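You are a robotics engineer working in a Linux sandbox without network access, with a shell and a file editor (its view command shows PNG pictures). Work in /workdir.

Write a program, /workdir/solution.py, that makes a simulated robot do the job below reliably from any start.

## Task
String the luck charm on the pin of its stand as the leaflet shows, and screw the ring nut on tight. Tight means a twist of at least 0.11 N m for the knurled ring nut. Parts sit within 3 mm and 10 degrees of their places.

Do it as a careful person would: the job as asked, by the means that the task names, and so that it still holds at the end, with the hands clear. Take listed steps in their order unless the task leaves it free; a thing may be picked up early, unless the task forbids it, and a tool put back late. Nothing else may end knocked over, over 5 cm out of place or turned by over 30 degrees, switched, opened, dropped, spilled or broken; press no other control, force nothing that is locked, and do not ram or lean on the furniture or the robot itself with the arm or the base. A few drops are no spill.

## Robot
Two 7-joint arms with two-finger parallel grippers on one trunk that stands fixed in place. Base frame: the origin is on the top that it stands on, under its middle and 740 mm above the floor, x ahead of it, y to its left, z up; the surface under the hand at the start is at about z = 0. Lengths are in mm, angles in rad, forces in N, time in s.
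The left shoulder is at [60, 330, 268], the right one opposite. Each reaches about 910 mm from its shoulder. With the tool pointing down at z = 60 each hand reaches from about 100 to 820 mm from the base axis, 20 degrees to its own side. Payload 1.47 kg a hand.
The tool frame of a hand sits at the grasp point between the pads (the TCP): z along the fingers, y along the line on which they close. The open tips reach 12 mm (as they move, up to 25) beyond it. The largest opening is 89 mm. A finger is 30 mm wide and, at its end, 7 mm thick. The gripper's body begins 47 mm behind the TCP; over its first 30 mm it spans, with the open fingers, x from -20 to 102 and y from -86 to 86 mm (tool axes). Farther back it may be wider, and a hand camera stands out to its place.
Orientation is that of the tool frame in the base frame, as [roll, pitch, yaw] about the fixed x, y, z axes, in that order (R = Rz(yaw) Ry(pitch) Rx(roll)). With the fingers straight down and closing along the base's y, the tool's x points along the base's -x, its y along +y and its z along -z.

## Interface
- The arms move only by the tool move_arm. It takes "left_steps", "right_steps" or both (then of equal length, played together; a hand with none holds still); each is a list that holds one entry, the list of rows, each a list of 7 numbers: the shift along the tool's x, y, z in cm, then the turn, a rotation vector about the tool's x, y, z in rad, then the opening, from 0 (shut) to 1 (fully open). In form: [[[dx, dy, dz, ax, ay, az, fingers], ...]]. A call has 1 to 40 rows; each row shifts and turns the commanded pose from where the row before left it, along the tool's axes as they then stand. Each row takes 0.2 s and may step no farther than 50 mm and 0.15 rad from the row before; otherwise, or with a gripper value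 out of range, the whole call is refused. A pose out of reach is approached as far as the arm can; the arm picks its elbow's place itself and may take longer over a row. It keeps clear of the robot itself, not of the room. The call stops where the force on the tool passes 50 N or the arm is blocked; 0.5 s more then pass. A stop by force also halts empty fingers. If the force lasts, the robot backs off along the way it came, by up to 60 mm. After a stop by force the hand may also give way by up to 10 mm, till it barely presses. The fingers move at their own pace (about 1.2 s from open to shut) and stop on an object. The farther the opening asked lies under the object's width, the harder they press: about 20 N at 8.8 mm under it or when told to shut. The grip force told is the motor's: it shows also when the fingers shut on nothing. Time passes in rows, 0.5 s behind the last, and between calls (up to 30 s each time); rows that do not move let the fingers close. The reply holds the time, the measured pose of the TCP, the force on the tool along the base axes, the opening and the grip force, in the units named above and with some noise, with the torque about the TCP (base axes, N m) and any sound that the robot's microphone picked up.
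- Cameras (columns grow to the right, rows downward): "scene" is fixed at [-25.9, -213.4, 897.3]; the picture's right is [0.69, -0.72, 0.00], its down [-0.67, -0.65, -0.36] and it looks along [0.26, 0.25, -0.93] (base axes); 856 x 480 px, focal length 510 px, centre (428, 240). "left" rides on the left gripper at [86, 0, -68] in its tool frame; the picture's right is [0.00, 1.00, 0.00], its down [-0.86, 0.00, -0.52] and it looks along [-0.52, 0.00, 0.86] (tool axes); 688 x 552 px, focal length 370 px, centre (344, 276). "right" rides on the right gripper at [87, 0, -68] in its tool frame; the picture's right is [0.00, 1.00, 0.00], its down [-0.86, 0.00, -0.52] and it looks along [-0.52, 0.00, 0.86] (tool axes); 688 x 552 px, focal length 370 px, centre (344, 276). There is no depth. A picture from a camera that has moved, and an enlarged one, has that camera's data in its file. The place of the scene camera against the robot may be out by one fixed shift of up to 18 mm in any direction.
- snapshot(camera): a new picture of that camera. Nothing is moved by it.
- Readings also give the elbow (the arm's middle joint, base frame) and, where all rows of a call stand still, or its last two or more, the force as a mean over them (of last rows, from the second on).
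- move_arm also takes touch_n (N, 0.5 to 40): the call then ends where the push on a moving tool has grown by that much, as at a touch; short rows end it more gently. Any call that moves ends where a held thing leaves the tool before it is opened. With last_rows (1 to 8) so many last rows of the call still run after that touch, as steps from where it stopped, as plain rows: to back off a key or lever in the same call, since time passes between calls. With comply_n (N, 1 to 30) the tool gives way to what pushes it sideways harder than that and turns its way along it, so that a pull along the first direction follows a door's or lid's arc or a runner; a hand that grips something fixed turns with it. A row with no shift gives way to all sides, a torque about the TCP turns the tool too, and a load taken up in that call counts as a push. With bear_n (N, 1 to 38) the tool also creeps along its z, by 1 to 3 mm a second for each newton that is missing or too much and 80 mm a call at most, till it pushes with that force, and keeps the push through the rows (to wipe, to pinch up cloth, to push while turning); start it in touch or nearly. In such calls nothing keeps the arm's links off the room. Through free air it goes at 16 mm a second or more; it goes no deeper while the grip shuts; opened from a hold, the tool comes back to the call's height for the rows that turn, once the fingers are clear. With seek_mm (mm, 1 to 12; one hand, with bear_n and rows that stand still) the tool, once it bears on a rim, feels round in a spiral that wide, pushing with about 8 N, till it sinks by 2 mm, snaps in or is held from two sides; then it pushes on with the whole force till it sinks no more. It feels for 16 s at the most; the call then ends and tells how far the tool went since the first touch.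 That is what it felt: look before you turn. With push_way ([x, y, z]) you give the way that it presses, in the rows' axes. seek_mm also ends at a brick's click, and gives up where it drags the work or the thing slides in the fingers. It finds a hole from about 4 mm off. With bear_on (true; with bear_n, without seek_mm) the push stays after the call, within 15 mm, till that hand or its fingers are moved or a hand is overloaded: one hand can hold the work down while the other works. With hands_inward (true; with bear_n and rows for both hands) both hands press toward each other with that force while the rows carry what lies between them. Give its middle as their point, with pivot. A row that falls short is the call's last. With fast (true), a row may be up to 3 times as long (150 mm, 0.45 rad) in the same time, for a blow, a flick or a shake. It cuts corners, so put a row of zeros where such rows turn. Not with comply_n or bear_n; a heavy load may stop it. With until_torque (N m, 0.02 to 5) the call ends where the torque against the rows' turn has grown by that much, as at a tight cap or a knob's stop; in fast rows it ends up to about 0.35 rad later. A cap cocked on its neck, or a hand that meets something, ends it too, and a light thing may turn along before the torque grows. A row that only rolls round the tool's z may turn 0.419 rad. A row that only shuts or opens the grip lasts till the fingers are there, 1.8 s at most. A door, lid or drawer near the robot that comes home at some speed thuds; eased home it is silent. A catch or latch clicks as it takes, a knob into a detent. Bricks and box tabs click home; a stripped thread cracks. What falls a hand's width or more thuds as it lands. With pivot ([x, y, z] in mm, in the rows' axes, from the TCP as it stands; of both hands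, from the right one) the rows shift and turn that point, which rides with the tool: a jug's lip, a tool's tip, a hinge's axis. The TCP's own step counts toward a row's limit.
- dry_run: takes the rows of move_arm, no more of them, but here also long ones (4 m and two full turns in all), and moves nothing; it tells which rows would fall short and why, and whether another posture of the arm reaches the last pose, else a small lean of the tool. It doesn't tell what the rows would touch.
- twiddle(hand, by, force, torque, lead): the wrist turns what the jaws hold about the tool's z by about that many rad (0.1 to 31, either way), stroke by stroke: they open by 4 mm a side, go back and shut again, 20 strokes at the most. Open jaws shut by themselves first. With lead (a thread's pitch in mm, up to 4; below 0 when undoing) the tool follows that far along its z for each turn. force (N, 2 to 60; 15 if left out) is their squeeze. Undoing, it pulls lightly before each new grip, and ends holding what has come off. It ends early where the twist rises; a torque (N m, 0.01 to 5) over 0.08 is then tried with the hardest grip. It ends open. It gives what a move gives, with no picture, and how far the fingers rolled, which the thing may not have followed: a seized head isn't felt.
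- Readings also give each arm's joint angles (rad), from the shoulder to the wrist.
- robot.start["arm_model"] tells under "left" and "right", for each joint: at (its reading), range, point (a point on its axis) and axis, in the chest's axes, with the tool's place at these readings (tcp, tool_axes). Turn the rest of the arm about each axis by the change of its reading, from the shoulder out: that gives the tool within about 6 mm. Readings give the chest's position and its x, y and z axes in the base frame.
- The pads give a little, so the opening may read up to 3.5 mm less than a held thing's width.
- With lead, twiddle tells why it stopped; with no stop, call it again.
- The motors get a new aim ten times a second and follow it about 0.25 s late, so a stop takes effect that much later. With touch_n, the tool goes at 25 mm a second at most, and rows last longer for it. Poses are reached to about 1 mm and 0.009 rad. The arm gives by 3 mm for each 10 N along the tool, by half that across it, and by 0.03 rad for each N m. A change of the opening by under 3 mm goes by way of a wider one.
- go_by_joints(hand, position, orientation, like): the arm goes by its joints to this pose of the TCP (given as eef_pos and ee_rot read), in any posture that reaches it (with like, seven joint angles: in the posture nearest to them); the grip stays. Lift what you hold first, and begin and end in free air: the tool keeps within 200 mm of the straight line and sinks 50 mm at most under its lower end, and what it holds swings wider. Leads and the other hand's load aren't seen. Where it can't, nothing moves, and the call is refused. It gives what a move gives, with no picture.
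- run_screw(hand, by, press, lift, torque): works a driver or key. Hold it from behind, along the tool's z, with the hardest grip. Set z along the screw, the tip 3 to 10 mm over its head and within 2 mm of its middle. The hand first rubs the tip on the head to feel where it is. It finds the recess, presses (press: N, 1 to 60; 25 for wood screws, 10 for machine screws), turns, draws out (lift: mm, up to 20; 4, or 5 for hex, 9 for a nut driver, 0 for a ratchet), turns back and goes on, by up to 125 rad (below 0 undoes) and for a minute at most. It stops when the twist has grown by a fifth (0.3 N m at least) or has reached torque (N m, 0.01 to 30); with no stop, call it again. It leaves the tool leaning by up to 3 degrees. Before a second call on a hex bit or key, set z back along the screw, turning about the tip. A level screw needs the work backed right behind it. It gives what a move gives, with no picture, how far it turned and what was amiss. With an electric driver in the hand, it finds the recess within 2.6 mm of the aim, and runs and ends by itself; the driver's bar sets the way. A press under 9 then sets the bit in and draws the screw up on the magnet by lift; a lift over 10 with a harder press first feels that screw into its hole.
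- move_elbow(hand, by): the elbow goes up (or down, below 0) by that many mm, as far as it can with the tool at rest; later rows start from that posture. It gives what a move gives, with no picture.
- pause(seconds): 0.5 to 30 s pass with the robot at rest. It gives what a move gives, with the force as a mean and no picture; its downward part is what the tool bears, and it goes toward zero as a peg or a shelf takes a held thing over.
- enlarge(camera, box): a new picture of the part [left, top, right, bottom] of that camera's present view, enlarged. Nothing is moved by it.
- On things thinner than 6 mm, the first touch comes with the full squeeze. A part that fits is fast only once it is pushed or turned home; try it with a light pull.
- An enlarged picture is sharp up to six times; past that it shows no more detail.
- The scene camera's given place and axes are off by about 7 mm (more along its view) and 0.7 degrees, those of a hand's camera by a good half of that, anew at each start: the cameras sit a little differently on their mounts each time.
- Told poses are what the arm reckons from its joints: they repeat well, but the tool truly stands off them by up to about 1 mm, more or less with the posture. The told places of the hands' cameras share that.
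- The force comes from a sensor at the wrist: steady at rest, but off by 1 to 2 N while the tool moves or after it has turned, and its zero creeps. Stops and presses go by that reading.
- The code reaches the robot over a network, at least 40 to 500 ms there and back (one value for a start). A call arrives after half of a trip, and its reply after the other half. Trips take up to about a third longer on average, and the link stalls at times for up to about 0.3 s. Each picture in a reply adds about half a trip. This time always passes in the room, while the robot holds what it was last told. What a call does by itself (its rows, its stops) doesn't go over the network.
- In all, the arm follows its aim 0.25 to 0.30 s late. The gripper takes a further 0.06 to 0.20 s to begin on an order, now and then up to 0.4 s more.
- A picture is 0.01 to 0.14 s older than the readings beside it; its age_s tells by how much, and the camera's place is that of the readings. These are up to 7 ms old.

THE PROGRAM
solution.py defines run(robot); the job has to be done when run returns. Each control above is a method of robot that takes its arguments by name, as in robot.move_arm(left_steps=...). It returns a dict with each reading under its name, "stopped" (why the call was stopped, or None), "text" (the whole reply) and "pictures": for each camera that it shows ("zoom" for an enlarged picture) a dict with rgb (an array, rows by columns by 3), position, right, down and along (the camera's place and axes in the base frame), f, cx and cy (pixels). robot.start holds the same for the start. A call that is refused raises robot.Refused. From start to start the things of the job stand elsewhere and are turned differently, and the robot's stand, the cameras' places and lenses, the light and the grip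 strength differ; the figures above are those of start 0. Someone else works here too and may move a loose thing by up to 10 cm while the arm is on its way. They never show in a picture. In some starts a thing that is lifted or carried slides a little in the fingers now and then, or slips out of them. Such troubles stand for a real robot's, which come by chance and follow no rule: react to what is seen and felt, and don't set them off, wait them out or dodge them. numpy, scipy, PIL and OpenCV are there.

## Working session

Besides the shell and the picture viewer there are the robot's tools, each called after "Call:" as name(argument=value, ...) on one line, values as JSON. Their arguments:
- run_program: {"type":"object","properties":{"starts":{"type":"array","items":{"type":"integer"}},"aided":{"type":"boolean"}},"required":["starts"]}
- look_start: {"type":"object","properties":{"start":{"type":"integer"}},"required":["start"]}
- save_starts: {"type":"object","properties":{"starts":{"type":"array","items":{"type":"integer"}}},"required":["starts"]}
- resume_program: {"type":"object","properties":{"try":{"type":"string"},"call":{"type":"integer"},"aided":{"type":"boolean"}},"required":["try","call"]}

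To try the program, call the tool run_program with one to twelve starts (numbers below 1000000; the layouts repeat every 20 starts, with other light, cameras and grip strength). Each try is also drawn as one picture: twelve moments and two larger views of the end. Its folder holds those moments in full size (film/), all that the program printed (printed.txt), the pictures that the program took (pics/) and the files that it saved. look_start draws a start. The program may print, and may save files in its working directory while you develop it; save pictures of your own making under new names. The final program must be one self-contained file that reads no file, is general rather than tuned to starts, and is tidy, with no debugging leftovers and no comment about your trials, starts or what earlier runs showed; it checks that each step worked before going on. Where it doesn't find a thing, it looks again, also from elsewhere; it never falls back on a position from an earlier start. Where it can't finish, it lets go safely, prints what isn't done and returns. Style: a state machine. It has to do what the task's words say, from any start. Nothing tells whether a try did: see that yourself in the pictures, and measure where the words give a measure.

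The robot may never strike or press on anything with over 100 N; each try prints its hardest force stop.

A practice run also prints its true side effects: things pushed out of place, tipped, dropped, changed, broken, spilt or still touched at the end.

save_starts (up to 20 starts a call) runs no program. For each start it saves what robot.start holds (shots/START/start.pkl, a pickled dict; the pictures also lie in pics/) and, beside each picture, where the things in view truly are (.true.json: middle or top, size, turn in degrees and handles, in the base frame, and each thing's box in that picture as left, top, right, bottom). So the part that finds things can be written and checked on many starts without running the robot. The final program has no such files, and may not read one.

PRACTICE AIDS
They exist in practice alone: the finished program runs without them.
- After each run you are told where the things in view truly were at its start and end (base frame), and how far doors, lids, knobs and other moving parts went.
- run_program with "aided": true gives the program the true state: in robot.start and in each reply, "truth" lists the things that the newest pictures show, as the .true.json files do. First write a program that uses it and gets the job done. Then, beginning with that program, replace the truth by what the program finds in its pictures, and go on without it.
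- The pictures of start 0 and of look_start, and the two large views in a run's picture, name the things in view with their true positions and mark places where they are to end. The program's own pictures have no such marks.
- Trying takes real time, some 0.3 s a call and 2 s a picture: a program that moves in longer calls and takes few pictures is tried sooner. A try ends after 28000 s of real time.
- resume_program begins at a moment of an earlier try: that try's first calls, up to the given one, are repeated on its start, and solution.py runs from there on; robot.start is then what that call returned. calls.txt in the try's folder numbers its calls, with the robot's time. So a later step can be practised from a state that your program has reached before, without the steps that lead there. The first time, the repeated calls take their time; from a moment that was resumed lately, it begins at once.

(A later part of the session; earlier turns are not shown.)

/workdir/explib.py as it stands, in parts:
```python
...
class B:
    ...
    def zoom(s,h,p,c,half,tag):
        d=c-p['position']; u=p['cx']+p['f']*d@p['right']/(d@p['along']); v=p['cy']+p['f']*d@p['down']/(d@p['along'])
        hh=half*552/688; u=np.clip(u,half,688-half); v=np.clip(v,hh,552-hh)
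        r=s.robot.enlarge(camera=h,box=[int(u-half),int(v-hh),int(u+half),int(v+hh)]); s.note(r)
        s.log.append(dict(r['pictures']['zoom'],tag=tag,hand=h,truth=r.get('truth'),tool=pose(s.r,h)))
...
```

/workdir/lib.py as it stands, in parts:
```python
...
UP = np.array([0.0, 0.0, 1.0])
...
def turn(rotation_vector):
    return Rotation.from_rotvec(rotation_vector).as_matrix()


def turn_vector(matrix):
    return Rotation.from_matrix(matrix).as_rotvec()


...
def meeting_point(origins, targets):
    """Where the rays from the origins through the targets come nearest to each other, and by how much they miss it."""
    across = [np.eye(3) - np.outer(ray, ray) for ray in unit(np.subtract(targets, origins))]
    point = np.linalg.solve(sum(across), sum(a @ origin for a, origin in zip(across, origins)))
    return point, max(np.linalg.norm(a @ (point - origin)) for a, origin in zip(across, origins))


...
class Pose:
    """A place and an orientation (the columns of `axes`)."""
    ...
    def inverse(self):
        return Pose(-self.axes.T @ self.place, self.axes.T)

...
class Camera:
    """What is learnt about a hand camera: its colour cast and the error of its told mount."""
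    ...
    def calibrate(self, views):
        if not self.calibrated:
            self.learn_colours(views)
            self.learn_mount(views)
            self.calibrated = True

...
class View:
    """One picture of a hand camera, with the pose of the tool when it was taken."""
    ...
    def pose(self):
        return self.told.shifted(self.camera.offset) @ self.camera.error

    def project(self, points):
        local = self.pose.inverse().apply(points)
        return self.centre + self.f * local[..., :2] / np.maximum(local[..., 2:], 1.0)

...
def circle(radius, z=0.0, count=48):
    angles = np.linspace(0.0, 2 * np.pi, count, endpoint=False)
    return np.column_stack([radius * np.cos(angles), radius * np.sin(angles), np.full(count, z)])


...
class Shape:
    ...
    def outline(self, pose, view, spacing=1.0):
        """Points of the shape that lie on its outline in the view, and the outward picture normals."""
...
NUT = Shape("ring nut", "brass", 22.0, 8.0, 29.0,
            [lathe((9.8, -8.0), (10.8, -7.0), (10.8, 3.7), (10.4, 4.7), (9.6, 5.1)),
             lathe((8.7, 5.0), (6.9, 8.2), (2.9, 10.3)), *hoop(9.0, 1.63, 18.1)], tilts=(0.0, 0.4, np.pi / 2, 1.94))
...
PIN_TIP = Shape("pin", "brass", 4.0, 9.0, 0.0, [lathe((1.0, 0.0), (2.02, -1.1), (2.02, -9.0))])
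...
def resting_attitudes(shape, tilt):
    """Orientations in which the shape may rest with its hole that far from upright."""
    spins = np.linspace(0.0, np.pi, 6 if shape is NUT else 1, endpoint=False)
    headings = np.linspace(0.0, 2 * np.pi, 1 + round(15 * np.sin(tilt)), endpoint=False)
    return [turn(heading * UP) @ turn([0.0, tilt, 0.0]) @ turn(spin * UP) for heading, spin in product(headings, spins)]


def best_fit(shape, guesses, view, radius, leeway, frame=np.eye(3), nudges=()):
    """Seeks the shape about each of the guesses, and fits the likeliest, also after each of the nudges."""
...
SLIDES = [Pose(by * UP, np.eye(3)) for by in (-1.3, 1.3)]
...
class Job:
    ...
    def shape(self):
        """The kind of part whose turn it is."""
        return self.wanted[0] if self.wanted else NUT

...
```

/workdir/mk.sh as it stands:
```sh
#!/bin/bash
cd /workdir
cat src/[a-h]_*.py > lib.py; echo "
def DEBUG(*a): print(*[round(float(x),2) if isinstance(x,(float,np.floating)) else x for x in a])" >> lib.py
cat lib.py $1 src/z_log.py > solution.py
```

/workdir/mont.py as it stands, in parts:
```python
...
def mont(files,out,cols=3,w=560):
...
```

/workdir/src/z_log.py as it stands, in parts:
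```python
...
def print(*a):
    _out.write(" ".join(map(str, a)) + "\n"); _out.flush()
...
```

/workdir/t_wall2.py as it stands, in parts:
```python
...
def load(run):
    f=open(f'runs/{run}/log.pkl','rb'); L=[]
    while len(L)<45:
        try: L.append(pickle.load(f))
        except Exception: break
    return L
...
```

Call:
run_program(starts=[200,201,202,203,204,205,218,219])

```text
start 200: the program ran to its end; ended at 652 s after 358 calls; force stops 0; side effects: none; picture: runs/028_start200/film.png
truly, at the start (base frame, mm): stringing stand middle [245.0, -15.0, 106.0], turned 168.0 degrees; rosewood bead middle [367.0, 256.0, 9.0], turned -83.0 degrees; large brass coin middle [235.0, -150.0, 19.0], turned -90.0 degrees; jade disc middle [305.0, -150.0, 23.0], turned -90.0 degrees; lacquer bead middle [285.0, 221.0, 21.0], turned 12.0 degrees; jade disc middle [305.0, -225.0, 23.0], turned -90.0 degrees; large brass coin middle [235.0, -225.0, 19.0], turned -90.0 degrees; porcelain bead middle [173.0, 255.0, 9.0], turned 151.0 degrees; knurled ring nut middle [351.0, -90.0, 19.0], turned 176.0 degrees; luck charm leaflet middle [477.0, -54.0, 133.0], turned -90.0 degrees; coin board middle [270.0, -215.0, 11.0], turned -90.0 degrees; amber bead middle [308.0, 149.0, 18.0], turned -92.0 degrees; bead board middle [275.0, 215.0, 4.0], turned -92.0 degrees; onyx bead middle [243.0, 281.0, 17.0], turned -92.0 degrees
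truly, at the end (base frame, mm): stringing stand middle [245.0, -15.0, 106.0], turned 168.0 degrees; rosewood bead middle [245.0, -15.0, 127.0], turned -134.0 degrees; jade disc middle [245.0, -15.0, 143.0], turned -53.0 degrees; lacquer bead middle [245.0, -14.0, 160.0], turned -36.0 degrees; jade disc middle [245.0, -15.0, 178.0], turned -41.0 degrees; large brass coin middle [246.0, -15.0, 184.0], turned -56.0 degrees; porcelain bead middle [245.0, -15.0, 193.0], turned 129.0 degrees; knurled ring nut middle [245.0, -15.0, 221.0], turned 112.0 degrees; onyx bead middle [243.0, 281.0, 17.0], turned -92.0 degrees; coin board middle [270.0, -215.0, 11.0], turned -90.0 degrees; bamboo washing basket middle [50.0, 750.0, 38.0], turned -90.0 degrees; bead board middle [275.0, 215.0, 4.0], turned -92.0 degrees
The luck charm is strung, and the ring nut is tight.

start 201: the program ran to its end; ended at 662 s after 355 calls; force stops 0; side effects: none; picture: runs/028_start201/film.png
truly, at the start (base frame, mm): stringing stand middle [210.0, -61.0, 106.0], turned -95.0 degrees; rosewood bead middle [332.0, -105.0, 9.0], turned 30.0 degrees; large brass coin middle [235.0, -200.0, 19.0], turned -90.0 degrees; jade disc middle [305.0, -200.0, 23.0], turned -90.0 degrees; lacquer bead middle [264.0, 266.0, 13.0], turned -35.0 degrees; jade disc middle [305.0, -275.0, 23.0], turned -90.0 degrees; large brass coin middle [235.0, -275.0, 19.0], turned -90.0 degrees; porcelain bead middle [272.0, 121.0, 17.0], turned -115.0 degrees; knurled ring nut middle [162.0, -214.0, 19.0], turned -85.0 degrees; luck charm leaflet middle [474.0, -68.0, 133.0], turned -91.0 degrees; amber bead middle [307.0, 82.0, 18.0], turned -89.0 degrees; coin board middle [270.0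, -265.0, 11.0], turned -90.0 degrees; bead board middle [270.0, 146.0, 4.0], turned -89.0 degrees; onyx bead middle [234.0, 210.0, 17.0], turned -89.0 degrees
truly, at the end (base frame, mm): stringing stand middle [210.0, -61.0, 106.0], turned -95.0 degrees; jade disc middle [210.0, -60.0, 143.0], turned -38.0 degrees; lacquer bead middle [210.0, -61.0, 160.0], turned -77.0 degrees; jade disc middle [210.0, -60.0, 178.0], turned -49.0 degrees; large brass coin middle [210.0, -61.0, 184.0], turned -62.0 degrees; porcelain bead middle [210.0, -61.0, 193.0], turned -142.0 degrees; knurled ring nut middle [210.0, -61.0, 221.0], turned -94.0 degrees; red t-shirt middle [149.0, 707.0, 43.0], its own corners (two of the hem, then the upper outer ends) [[68.0, 719.0, 7.0], [157.0, 734.0, 6.0], [168.0, 607.0, 6.0], [95.0, 783.0, 7.0]], the middle of its top edge [237.0, 647.0, 7.0], 16% lying open; coin board middle [270.0, -265.0, 11.0], turned -90.0 degrees; bamboo washing basket middle [50.0, 700.0, 38.0], turned -90.0 degrees; onyx bead middle [234.0, 210.0, 17.0], turned -89.0 degrees
The luck charm is strung, and the ring nut is tight.

start 202: the program ran to its end; ended at 670 s after 353 calls; force stops 0; side effects: none; picture: runs/028_start202/film.png
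truly, at the start (base frame, mm): stringing stand middle [283.0, 37.0, 106.0], turned -74.0 degrees; rosewood bead middle [371.0, 311.0, 17.0], turned -154.0 degrees; large brass coin middle [335.0, -100.0, 19.0], turned -90.0 degrees; jade disc middle [405.0, -100.0, 23.0], turned -90.0 degrees; lacquer bead middle [382.0, 264.0, 21.0], turned -97.0 degrees; jade disc middle [405.0, -175.0, 23.0], turned -90.0 degrees; large brass coin middle [335.0, -175.0, 19.0], turned -90.0 degrees; porcelain bead middle [358.0, 218.0, 17.0], turned -173.0 degrees; knurled ring nut middle [451.0, -316.0, 19.0], turned 81.0 degrees; luck charm leaflet middle [565.0, 109.0, 133.0], turned -87.0 degrees; amber bead middle [398.0, 188.0, 18.0], turned -81.0 degrees; bead board middle [353.0, 247.0, 4.0], turned -81.0 degrees; coin board middle [370.0, -165.0, 11.0], turned -90.0 degrees; onyx bead middle [308.0, 306.0, 17.0], turned -81.0 degrees
truly, at the end (base frame, mm): stringing stand middle [283.0, 37.0, 106.0], turned -74.0 degrees; rosewood bead middle [283.0, 38.0, 127.0], turned 167.0 degrees; jade disc middle [283.0, 37.0, 143.0], turned -74.0 degrees; lacquer bead middle [283.0, 38.0, 160.0], turned -132.0 degrees; jade disc middle [283.0, 37.0, 178.0], turned -65.0 degrees; large brass coin middle [283.0, 37.0, 184.0], turned -49.0 degrees; porcelain bead middle [283.0, 38.0, 193.0], turned 158.0 degrees; knurled ring nut middle [283.0, 37.0, 221.0], turned 103.0 degrees; onyx bead middle [308.0, 306.0, 17.0], turned -81.0 degrees; red t-shirt middle [249.0, 807.0, 43.0], its own corners (two of the hem, then the upper outer ends) [[168.0, 819.0, 7.0], [257.0, 834.0, 6.0], [268.0, 707.0, 6.0], [195.0, 883.0, 7.0]], the middle of its top edge [337.0, 747.0, 7.0],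 16% lying open; bamboo washing basket middle [150.0, 800.0, 38.0], turned -90.0 degrees; bead board middle [353.0, 247.0, 4.0], turned -81.0 degrees; coin board middle [370.0, -165.0, 11.0], turned -90.0 degrees
The luck charm is strung, and the ring nut is tight.

start 203: the program ran to its end; ended at 629 s after 370 calls; force stops 0; side effects: none; picture: runs/028_start203/film.png
truly, at the start (base frame, mm): stringing stand middle [184.0, 38.0, 106.0], turned 80.0 degrees; rosewood bead middle [270.0, 262.0, 17.0], turned -88.0 degrees; large brass coin middle [235.0, -100.0, 19.0], turned -90.0 degrees; jade disc middle [305.0, -100.0, 23.0], turned -90.0 degrees; lacquer bead middle [335.0, 95.0, 13.0], turned -131.0 degrees; jade disc middle [305.0, -175.0, 23.0], turned -90.0 degrees; large brass coin middle [235.0, -175.0, 19.0], turned -90.0 degrees; porcelain bead middle [367.0, 340.0, 9.0], turned 147.0 degrees; knurled ring nut middle [165.0, -121.0, 19.0], turned 29.0 degrees; luck charm leaflet middle [480.0, 35.0, 133.0], turned -90.0 degrees; amber bead middle [292.0, 181.0, 18.0], turned -91.0 degrees; bead board middle [258.0, 247.0, 4.0], turned -91.0 degrees; onyx bead middle [224.0, 312.0, 17.0], turned -91.0 degrees; coin board middle [270.0, -165.0, 11.0], turned -90.0 degrees
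truly, at the end (base frame, mm): stringing stand middle [184.0, 38.0, 106.0], turned 80.0 degrees; rosewood bead middle [184.0, 38.0, 127.0], turned -129.0 degrees; jade disc middle [184.0, 38.0, 143.0], turned -64.0 degrees; lacquer bead middle [184.0, 38.0, 160.0], turned -152.0 degrees; jade disc middle [184.0, 38.0, 178.0], turned -39.0 degrees; large brass coin middle [184.0, 38.0, 184.0], turned -44.0 degrees; porcelain bead middle [184.0, 38.0, 193.0], turned 89.0 degrees; knurled ring nut middle [184.0, 38.0, 221.0], turned 38.0 degrees; onyx bead middle [224.0, 312.0, 17.0], turned -91.0 degrees; bead board middle [258.0, 247.0, 4.0], turned -91.0 degrees; coin board middle [270.0, -165.0, 11.0], turned -90.0 degrees
The luck charm is strung, and the ring nut is tight.

start 204: the program ran to its end; ended at 732 s after 412 calls; force stops 0; side effects: none; picture: runs/028_start204/film.png
truly, at the start (base frame, mm): stringing stand middle [239.0, -16.0, 106.0], turned -96.0 degrees; rosewood bead middle [204.0, 208.0, 17.0], turned -104.0 degrees; large brass coin middle [235.0, -150.0, 19.0], turned -90.0 degrees; jade disc middle [305.0, -150.0, 23.0], turned -90.0 degrees; lacquer bead middle [297.0, 263.0, 21.0], turned -119.0 degrees; jade disc middle [305.0, -225.0, 23.0], turned -90.0 degrees; large brass coin middle [235.0, -225.0, 19.0], turned -90.0 degrees; porcelain bead middle [349.0, 75.0, 9.0], turned 36.0 degrees; knurled ring nut middle [353.0, -2.0, 19.0], turned -69.0 degrees; luck charm leaflet middle [480.0, -15.0, 133.0], turned -90.0 degrees; amber bead middle [301.0, 165.0, 18.0], turned -77.0 degrees; coin board middle [270.0, -215.0, 11.0], turned -90.0 degrees; bead board middle [253.0, 221.0, 4.0], turned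 -77.0 degrees; onyx bead middle [204.0, 277.0, 17.0], turned -77.0 degrees
truly, at the end (base frame, mm): stringing stand middle [239.0, -16.0, 106.0], turned -96.0 degrees; jade disc middle [240.0, -15.0, 143.0], turned -51.0 degrees; jade disc middle [239.0, -16.0, 178.0], turned -39.0 degrees; large brass coin middle [239.0, -15.0, 184.0], turned -56.0 degrees; porcelain bead middle [240.0, -16.0, 193.0], turned 26.0 degrees; knurled ring nut middle [239.0, -16.0, 221.0], turned -90.0 degrees; red t-shirt middle [149.0, 757.0, 43.0], its own corners (two of the hem, then the upper outer ends) [[68.0, 769.0, 7.0], [157.0, 784.0, 6.0], [168.0, 657.0, 6.0], [95.0, 833.0, 7.0]], the middle of its top edge [237.0, 697.0, 7.0], 16% lying open; onyx bead middle [204.0, 277.0, 17.0], turned -77.0 degrees; coin board middle [270.0, -215.0, 11.0], turned -90.0 degrees; bamboo washing basket middle [50.0, 750.0, 38.0], turned -90.0 degrees; bead board middle [253.0, 221.0, 4.0], turned -77.0 degrees
Setback with the lacquer bead in APPROACH: it is not where it was
The luck charm is strung, and the ring nut is tight.

start 205: the program ran to its end; ended at 698 s after 390 calls; force stops 0; side effects: none; picture: runs/028_start205/film.png
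truly, at the start (base frame, mm): stringing stand middle [281.0, -116.0, 106.0], turned -84.0 degrees; rosewood bead middle [349.0, 73.0, 17.0], turned 74.0 degrees; large brass coin middle [285.0, -250.0, 19.0], turned -90.0 degrees; jade disc middle [355.0, -250.0, 23.0], turned -90.0 degrees; lacquer bead middle [338.0, 250.0, 13.0], turned 165.0 degrees; jade disc middle [355.0, -325.0, 23.0], turned -90.0 degrees; large brass coin middle [285.0, -325.0, 19.0], turned -90.0 degrees; porcelain bead middle [401.0, -136.0, 9.0], turned -41.0 degrees; knurled ring nut middle [293.0, -467.0, 19.0], turned 163.0 degrees; luck charm leaflet middle [530.0, -115.0, 133.0], turned -90.0 degrees; amber bead middle [337.0, 24.0, 18.0], turned -85.0 degrees; bead board middle [297.0, 86.0, 4.0], turned -85.0 degrees; onyx bead middle [257.0, 148.0, 17.0], turned -85.0 degrees; coin board middle [320.0, -315.0, 11.0], turned -90.0 degrees
truly, at the end (base frame, mm): stringing stand middle [281.0, -116.0, 106.0], turned -84.0 degrees; rosewood bead middle [280.0, -116.0, 127.0], turned 143.0 degrees; jade disc middle [281.0, -116.0, 143.0], turned -68.0 degrees; lacquer bead middle [280.0, -116.0, 160.0], turned 127.0 degrees; jade disc middle [281.0, -116.0, 178.0], turned -57.0 degrees; large brass coin middle [281.0, -116.0, 184.0], turned -57.0 degrees; porcelain bead middle [280.0, -116.0, 193.0], turned -22.0 degrees; knurled ring nut middle [281.0, -116.0, 221.0], turned -165.0 degrees; red t-shirt middle [199.0, 657.0, 43.0], its own corners (two of the hem, then the upper outer ends) [[118.0, 669.0, 7.0], [207.0, 684.0, 6.0], [218.0, 557.0, 6.0], [145.0, 733.0, 7.0]], the middle of its top edge [287.0, 597.0, 7.0], 16% lying open; coin board middle [320.0, -315.0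, 11.0], turned -90.0 degrees; bamboo washing basket middle [100.0, 650.0, 38.0], turned -90.0 degrees; checked towel middle [-6.0, 650.0, 22.0], its own corners [[-98.0, 749.0, 31.0], [-98.0, 543.0, 34.0], [89.0, 556.0, 6.0], [100.0, 767.0, 6.0]], 36% lying open
Setback with the rosewood bead in APPROACH: it is not where it was
The luck charm is strung, and the ring nut is tight.

start 218: the program ran to its end; ended at 698 s after 359 calls; force stops 0; side effects: none; picture: runs/028_start218/film.png
truly, at the start (base frame, mm): stringing stand middle [284.0, 85.0, 106.0], turned -109.0 degrees; rosewood bead middle [135.0, 146.0, 9.0], turned 43.0 degrees; large brass coin middle [235.0, -50.0, 19.0], turned -90.0 degrees; jade disc middle [305.0, -50.0, 23.0], turned -90.0 degrees; lacquer bead middle [351.0, 224.0, 13.0], turned 14.0 degrees; jade disc middle [305.0, -125.0, 23.0], turned -90.0 degrees; large brass coin middle [235.0, -125.0, 19.0], turned -90.0 degrees; porcelain bead middle [380.0, 387.0, 9.0], turned 29.0 degrees; knurled ring nut middle [307.0, -189.0, 27.0], turned 46.0 degrees; luck charm leaflet middle [480.0, 85.0, 133.0], turned -90.0 degrees; amber bead middle [293.0, 249.0, 18.0], turned -88.0 degrees; coin board middle [270.0, -115.0, 11.0], turned -90.0 degrees; bead board middle [256.0, 313.0, 4.0], turned -88.0 degrees; onyx bead middle [218.0, 376.0, 17.0], turned -88.0 degrees
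truly, at the end (base frame, mm): stringing stand middle [284.0, 85.0, 106.0], turned -109.0 degrees; jade disc middle [284.0, 86.0, 143.0], turned -72.0 degrees; lacquer bead middle [284.0, 85.0, 160.0], turned 37.0 degrees; jade disc middle [284.0, 85.0, 178.0], turned -52.0 degrees; large brass coin middle [284.0, 85.0, 184.0], turned -61.0 degrees; porcelain bead middle [284.0, 86.0, 193.0], turned -23.0 degrees; knurled ring nut middle [284.0, 85.0, 221.0], turned 57.0 degrees; onyx bead middle [218.0, 376.0, 17.0], turned -88.0 degrees; bead board middle [256.0, 313.0, 4.0], turned -88.0 degrees; amber bead middle [293.0, 249.0, 18.0], turned -88.0 degrees; red t-shirt middle [149.0, 857.0, 43.0], its own corners (two of the hem, then the upper outer ends) [[68.0, 869.0, 7.0], [157.0, 884.0, 6.0], [168.0, 757.0, 6.0], [95.0, 933.0, 7.0]], the middle of its top edge [237.0, 797.0, 7.0], 16% lying open; coin board middle [270.0, -115.0, 11.0], turned -90.0 degrees
The luck charm is strung, and the ring nut is tight.

start 219: the program ran to its end; ended at 762 s after 430 calls; force stops 0; side effects: none; picture: runs/028_start219/film.png
truly, at the start (base frame, mm): stringing stand middle [252.0, -13.0, 106.0], turned -12.0 degrees; rosewood bead middle [362.0, 286.0, 17.0], turned 17.0 degrees; large brass coin middle [335.0, -150.0, 19.0], turned -90.0 degrees; jade disc middle [405.0, -150.0, 23.0], turned -90.0 degrees; lacquer bead middle [375.0, 214.0, 21.0], turned 96.0 degrees; jade disc middle [405.0, -225.0, 23.0], turned -90.0 degrees; large brass coin middle [335.0, -225.0, 19.0], turned -90.0 degrees; porcelain bead middle [493.0, 263.0, 9.0], turned 90.0 degrees; knurled ring nut middle [456.0, -213.0, 19.0], turned -116.0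 degrees; luck charm leaflet middle [580.0, -15.0, 133.0], turned -90.0 degrees; coin board middle [370.0, -215.0, 11.0], turned -90.0 degrees; amber bead middle [408.0, 150.0, 18.0], turned -85.0 degrees; bead board middle [367.0, 212.0, 4.0], turned -85.0 degrees; onyx bead middle [326.0, 273.0, 17.0], turned -85.0 degrees
truly, at the end (base frame, mm): stringing stand middle [252.0, -13.0, 106.0], turned -12.0 degrees; large brass coin middle [252.0, -14.0, 137.0], turned -50.0 degrees; jade disc middle [252.0, -13.0, 143.0], turned -65.0 degrees; lacquer bead middle [252.0, -13.0, 160.0], turned 59.0 degrees; jade disc middle [252.0, -13.0, 178.0], turned -55.0 degrees; large brass coin middle [251.0, -13.0, 184.0], turned -43.0 degrees; porcelain bead middle [252.0, -13.0, 193.0], turned 50.0 degrees; knurled ring nut middle [252.0, -13.0, 221.0], turned -160.0 degrees; bamboo washing basket middle [150.0, 750.0, 38.0], turned -90.0 degrees; onyx bead middle [326.0, 273.0, 17.0], turned -85.0 degrees; coin board middle [373.0, -215.0, 11.0], turned -90.0 degrees; bead board middle [367.0, 212.0, 4.0], turned -85.0 degrees
Setback with the ring nut in TIGHTEN: it is not to be seen on the pin
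The luck charm is strung, and the ring nut is tight.
```

```bash
cd /workdir && cat pm.py; ls runs/028_start219/pics | grep -c png; ls runs/028_start219/pics | grep png | tail -32 | tr '\n' ' '; grep -n twiddle runs/028_start219/calls.txt; cat runs/028_start219/printed.txt
```

```text
import sys,glob,cv2,mont
ims=[]
for a in sys.argv[1:]:
    run,i,j=a.split(':')
    for f in sorted(glob.glob('runs/%s/pics/*zoom.png'%run))[int(i):int(j) if j else None]:
        im=cv2.imread(f); cv2.putText(im,run[-3:]+' '+f.split('/')[-1][:3],(5,35),0,1.2,(0,255,255),2); ims.append(im)
mont.mont(ims,'v/m.png',4 if len(ims)<13 else 6,380 if len(ims)<13 else 280)
100
375_zoom.png 377_zoom.png 383_zoom.png 395_zoom.png 401_right.png 403_right.png 405_right.png 407_right.png 409_right.png 411_right.png 414_left.png 416_left.png 419_left.png 421_left.png 423_left.png 425_left.png 428_right.png 430_right.png 432_right.png 434_right.png 438_right.png 440_right.png 443_left.png 445_left.png 447_left.png 449_left.png 452_left.png 454_left.png 464_zoom.png 466_zoom.png 468_zoom.png 473_zoom.png 346:346 518.5 s twiddle
348:348 577.8 s twiddle
350:350 626.8 s twiddle
425:425 755.6 s twiddle
Setback with the ring nut in TIGHTEN: it is not to be seen on the pin
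The luck charm is strung, and the ring nut is tight.
```

View /workdir/runs/028_start219/film.png

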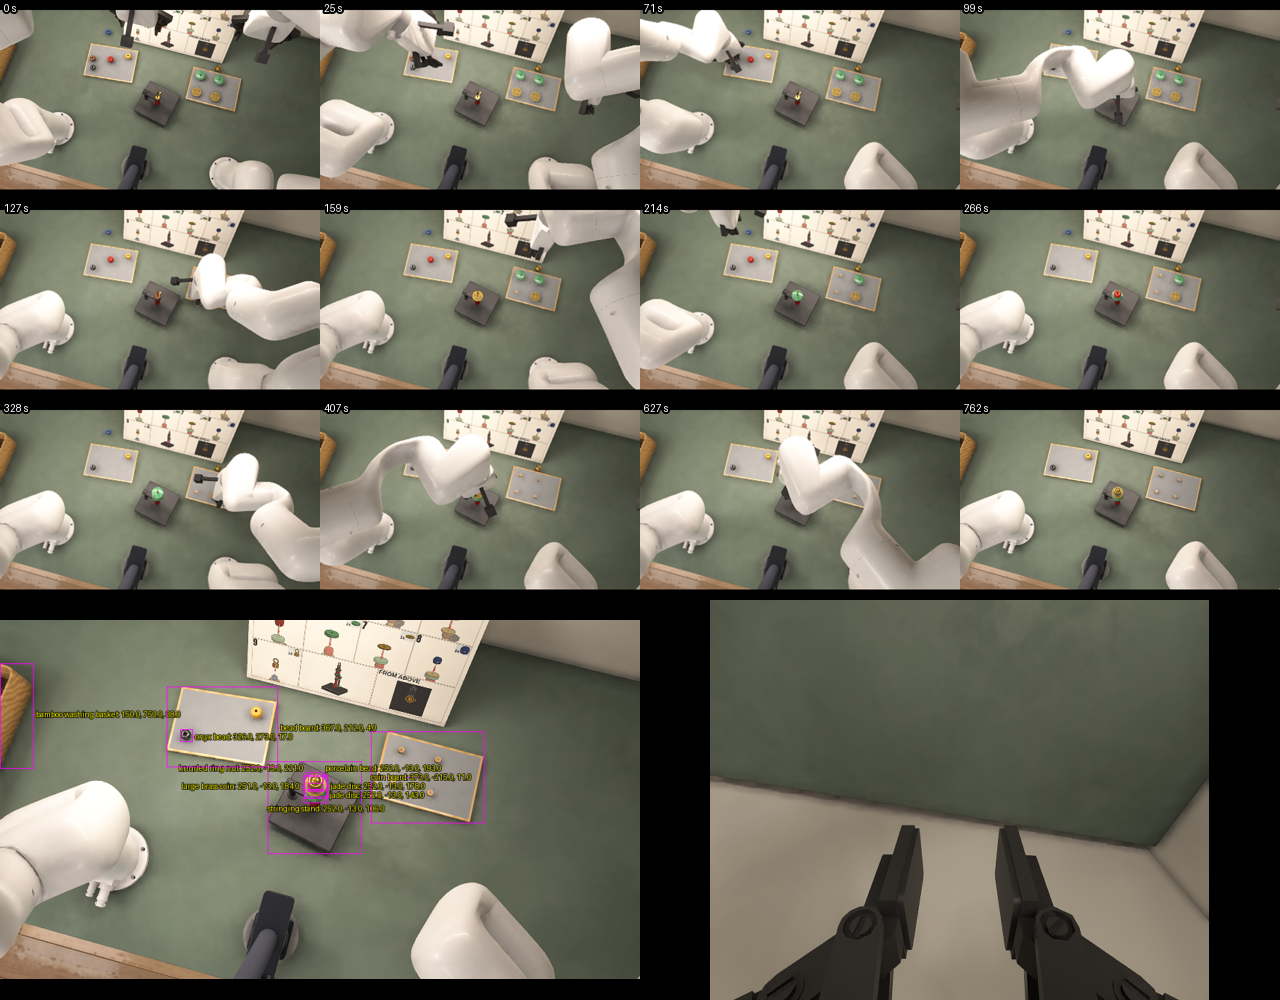

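```bash
cd /workdir && python3 pm.py 028_start219:-8:
```

```text
(no output)
```

View /workdir/v/m.png

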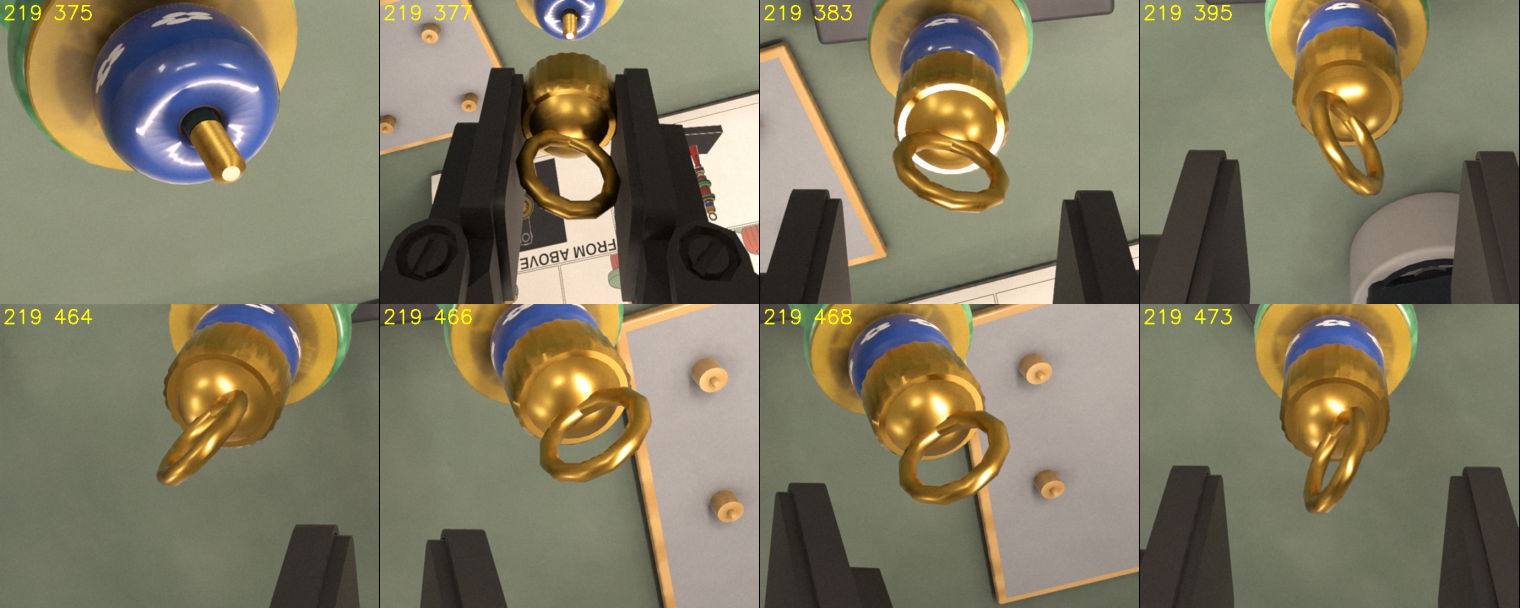

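```bash
cd /workdir && cp solution.py /tmp/keep.py && ./mk.sh && cp /tmp/keep.py solution.py && cat runs/028_start219/pics/395_zoom.json; echo; ls runs/028_start219/pics | grep png | head -20 | tr '\n' ' '; cat t_on.py | head -30; cat mont.py
```

```text
{"position": [334.6, -34.7, 342.7], "right": [-0.2493, -0.9684, 0.0067], "down": [-0.8304, 0.2173, 0.5131], "along": [-0.4983, 0.1222, -0.8583], "f": 1404.9, "cx": 383.9, "cy": 141.1, "age_s": 0.071}
000_left.png 000_right.png 000_scene.png 006_right.png 008_right.png 010_right.png 013_right.png 015_right.png 018_right.png 020_left.png 022_left.png 024_left.png 027_left.png 029_left.png 032_left.png 042_zoom.png 045_zoom.png 053_zoom.png 064_zoom.png 067_zoom.png import lg,lib,mont,cv2,numpy as np,glob,re,sys
from lib import *
for run in sorted(sum((glob.glob('runs/'+a+'*') for a in sys.argv[1:]),[])):
    txt=open(run+'/out.txt').read()
    if 'INSPECT' not in txt: continue
    L,A,V=lg.views(run[5:],lib); pins={}; pin=None
    for l in txt.split('\n'):
        if l.startswith('PIN'): pin=np.array(re.findall(r'-?[\d.]+',l)[:3],float)
        m=re.match(r'\s+#(\d+) enl',l)
        if m: pins[int(m[1])]=pin
    o=''
    for k,v in enumerate([v for v in V if v.tag.startswith('INSPECT')][:8]):
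        o+=' |'
        for j in (k,k+1):
            if j>7: continue
            shape=LEAFLET_ORDER[j]; pin=pins[v.n]
            seat=10 if shape is NUT else PIN_Z - COLLAR_Z - sum(s.foot + s.top for s in LEAFLET_ORDER[:j])
            places = [pin + (shape.foot - depth) * UP for depth in np.arange(seat, 0.0, -7.0)]
            guesses = [Pose(place, axes) for place, axes in product(places, resting_attitudes(shape, 0.0))]
            o+=' '+shape.name[:2] if j==k else ' ~'
            for sh in (shape,replace(shape,bore=None))[:2 if shape.bore else 1]:
                pose, sure = best_fit(sh, guesses, v, 5.0, (2.0, 2.0, 3.0, 0.02, 0.02, 0.3))
                o+=' %d'%(sure*100)
    print(run[5:],o)
import sys,numpy as np,cv2
def mont(files,out,cols=3,w=560):
    ims=[]
    for f in files:
        im=cv2.imread(f) if isinstance(f,str) else f
        h=int(w*552/688); s=min(w/im.shape[1],h/im.shape[0])
        r=cv2.resize(im,None,fx=s,fy=s,interpolation=cv2.INTER_AREA if s<1 else cv2.INTER_CUBIC)
        c=np.zeros((h,w,3),np.uint8); c[:r.shape[0],:r.shape[1]]=r[:h,:w]
        if isinstance(f,str): cv2.putText(c,f.split('/')[-1],(4,14),0,0.45,(0,255,255),1)
        ims.append(c)
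    while len(ims)%cols: ims.append(ims[0]*0)
    cv2.imwrite(out,np.vstack([np.hstack(ims[i:i+cols]) for i in range(0,len(ims),cols)]))
if __name__=='__main__': mont(sys.argv[3:],'v/m.png',int(sys.argv[1]),int(sys.argv[2]))
```

```bash
cd /workdir && cat > tp.py <<'E'
# views from the pics folder of a tidy run
import glob,json,cv2,numpy as np
from lib import *
MOUNT=Pose(np.array([86.5,0,-68.]),turn(turn_vector(np.array([[0,1,0],[-.857,0,-.515],[-.515,0,.857]]).T)))
def view(f,cam,opening=88.7):
    p=json.load(open(f[:-4]+'.json')); p['rgb']=cv2.imread(f)[...,::-1].copy()
    v=View(p,cam,None,opening); v.tool=v.told@MOUNT.inverse(); return v
def cams(run):
    C={}
    for h in('right','left'):
        C[h]=c=Camera(); c.calibrate([view(f,c) for f in sorted(glob.glob('runs/%s/pics/*_%s.png'%(run,h)))[1:7]])
    return C
def draw(v,shape,pose,txt=''):
    im=v.rgb[...,::-1].copy()
    for q in v.project(shape.outline(pose,v,.5)[0]): cv2.circle(im,tuple(np.round(q).astype(int).tolist()),1,(0,0,255),-1)
    cv2.putText(im,txt,(5,35),0,1,(0,255,255),2); return im
E
cat > t_219.py <<'E'
from tp import *
import mont
np.set_printoptions(precision=2,suppress=True)
run='028_start219'; C=cams(run); Z=sorted(glob.glob('runs/%s/pics/*zoom.png'%run))
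V=[view(f,C['right'],33) for f in Z[-9:]]
pin=np.array([252,-13,212.])
T=[best_fit(PIN_TIP,[Pose(pin,np.eye(3))],v,9.0,(2,2,.1,.003,.003,.003),v.pose.axes,SLIDES) for v in V[:2]]
pin,miss=meeting_point([v.pose.place for v in V[:2]],[t.pose.place for t in T]); print(pin,miss,[t.sure for t in T])
ims=[]
for v in V[3:]:
    places=[pin+(NUT.foot-d)*UP for d in np.arange(10,0,-7.)]
    g=[Pose(p,a) for p,a in product(places,resting_attitudes(NUT,0.))]
    m=best_fit(NUT,g,v,5.,(2,2,3,.02,.02,.3))
    pt,miss=meeting_point([v.pose.place,pin],[m.pose.place,pin+UP])
    print(m.pose.place-places[0],m.pose.axis,m.sure,miss,pt[2]-places[0][2]); ims.append(draw(v,NUT,m.pose,'%.2f %.1f'%(m.sure,miss)))
mont.mont(ims,'v/m.png',3,420)
E
python3 t_219.py
```

```text
[250.25 -11.66 214.85] 0.23218878936454332 [np.float64(0.8961861859993854), np.float64(0.8763646412718038)]
[ 0.28 -0.07  3.85] [0.   0.01 1.  ] 0.7398412577818805 0.01285818781944371 4.339692951737163
[ 2.19 -3.66 -0.26] [-0.   -0.01  1.  ] 0.8146620983093866 1.46437558890584 -5.185476829545934
[ 2.98 -0.87 -0.03] [ 0.01 -0.01  1.  ] 0.8131054493095305 1.2549919207073856 -2.952750450856769
[ 2.6  -0.68 -0.35] [ 0.01 -0.    1.  ] 0.8298879178602062 1.2045142184857698 1.57592358530664
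[ 2.98 -0.68 -0.27] [ 0.01 -0.    1.  ] 0.8410037334775645 1.3883063783049014 1.5351635541624091
[ 3.41 -1.42  0.12] [ 0.01 -0.01  1.  ] 0.8414210150927579 1.748163924216839 -1.7702534052245653
```

View /workdir/v/m.png

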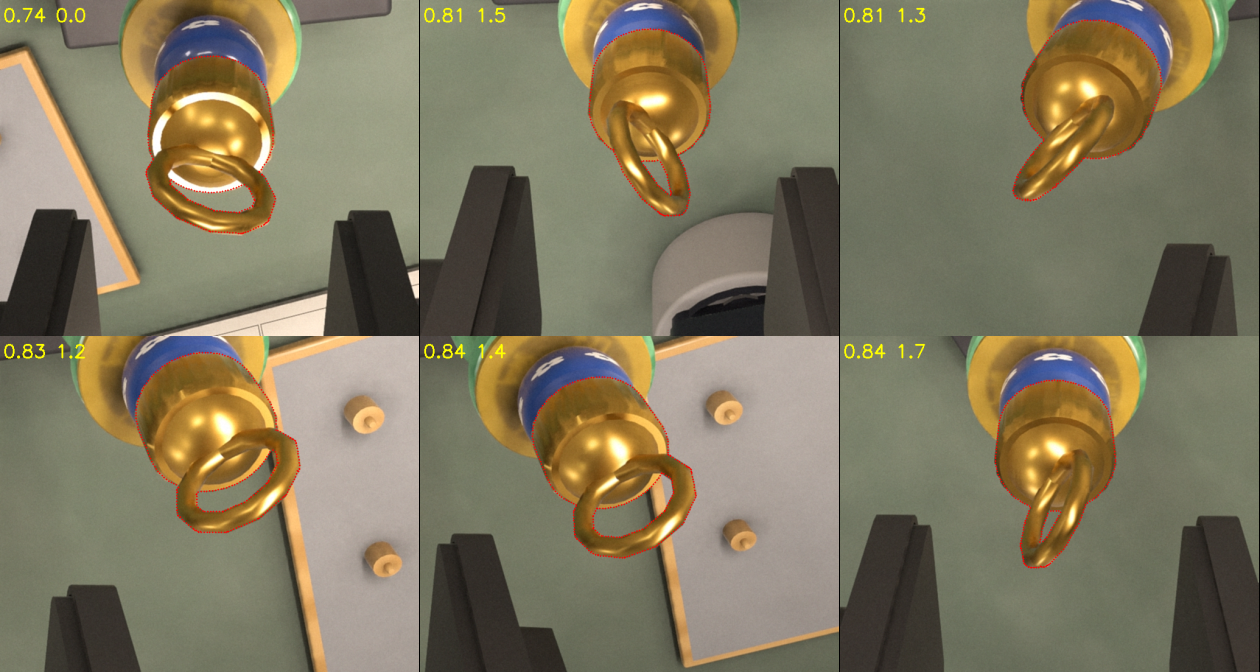

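```bash
cd /workdir && cmp solution.py /tmp/final_v2.py && echo same
```

```text
same
```

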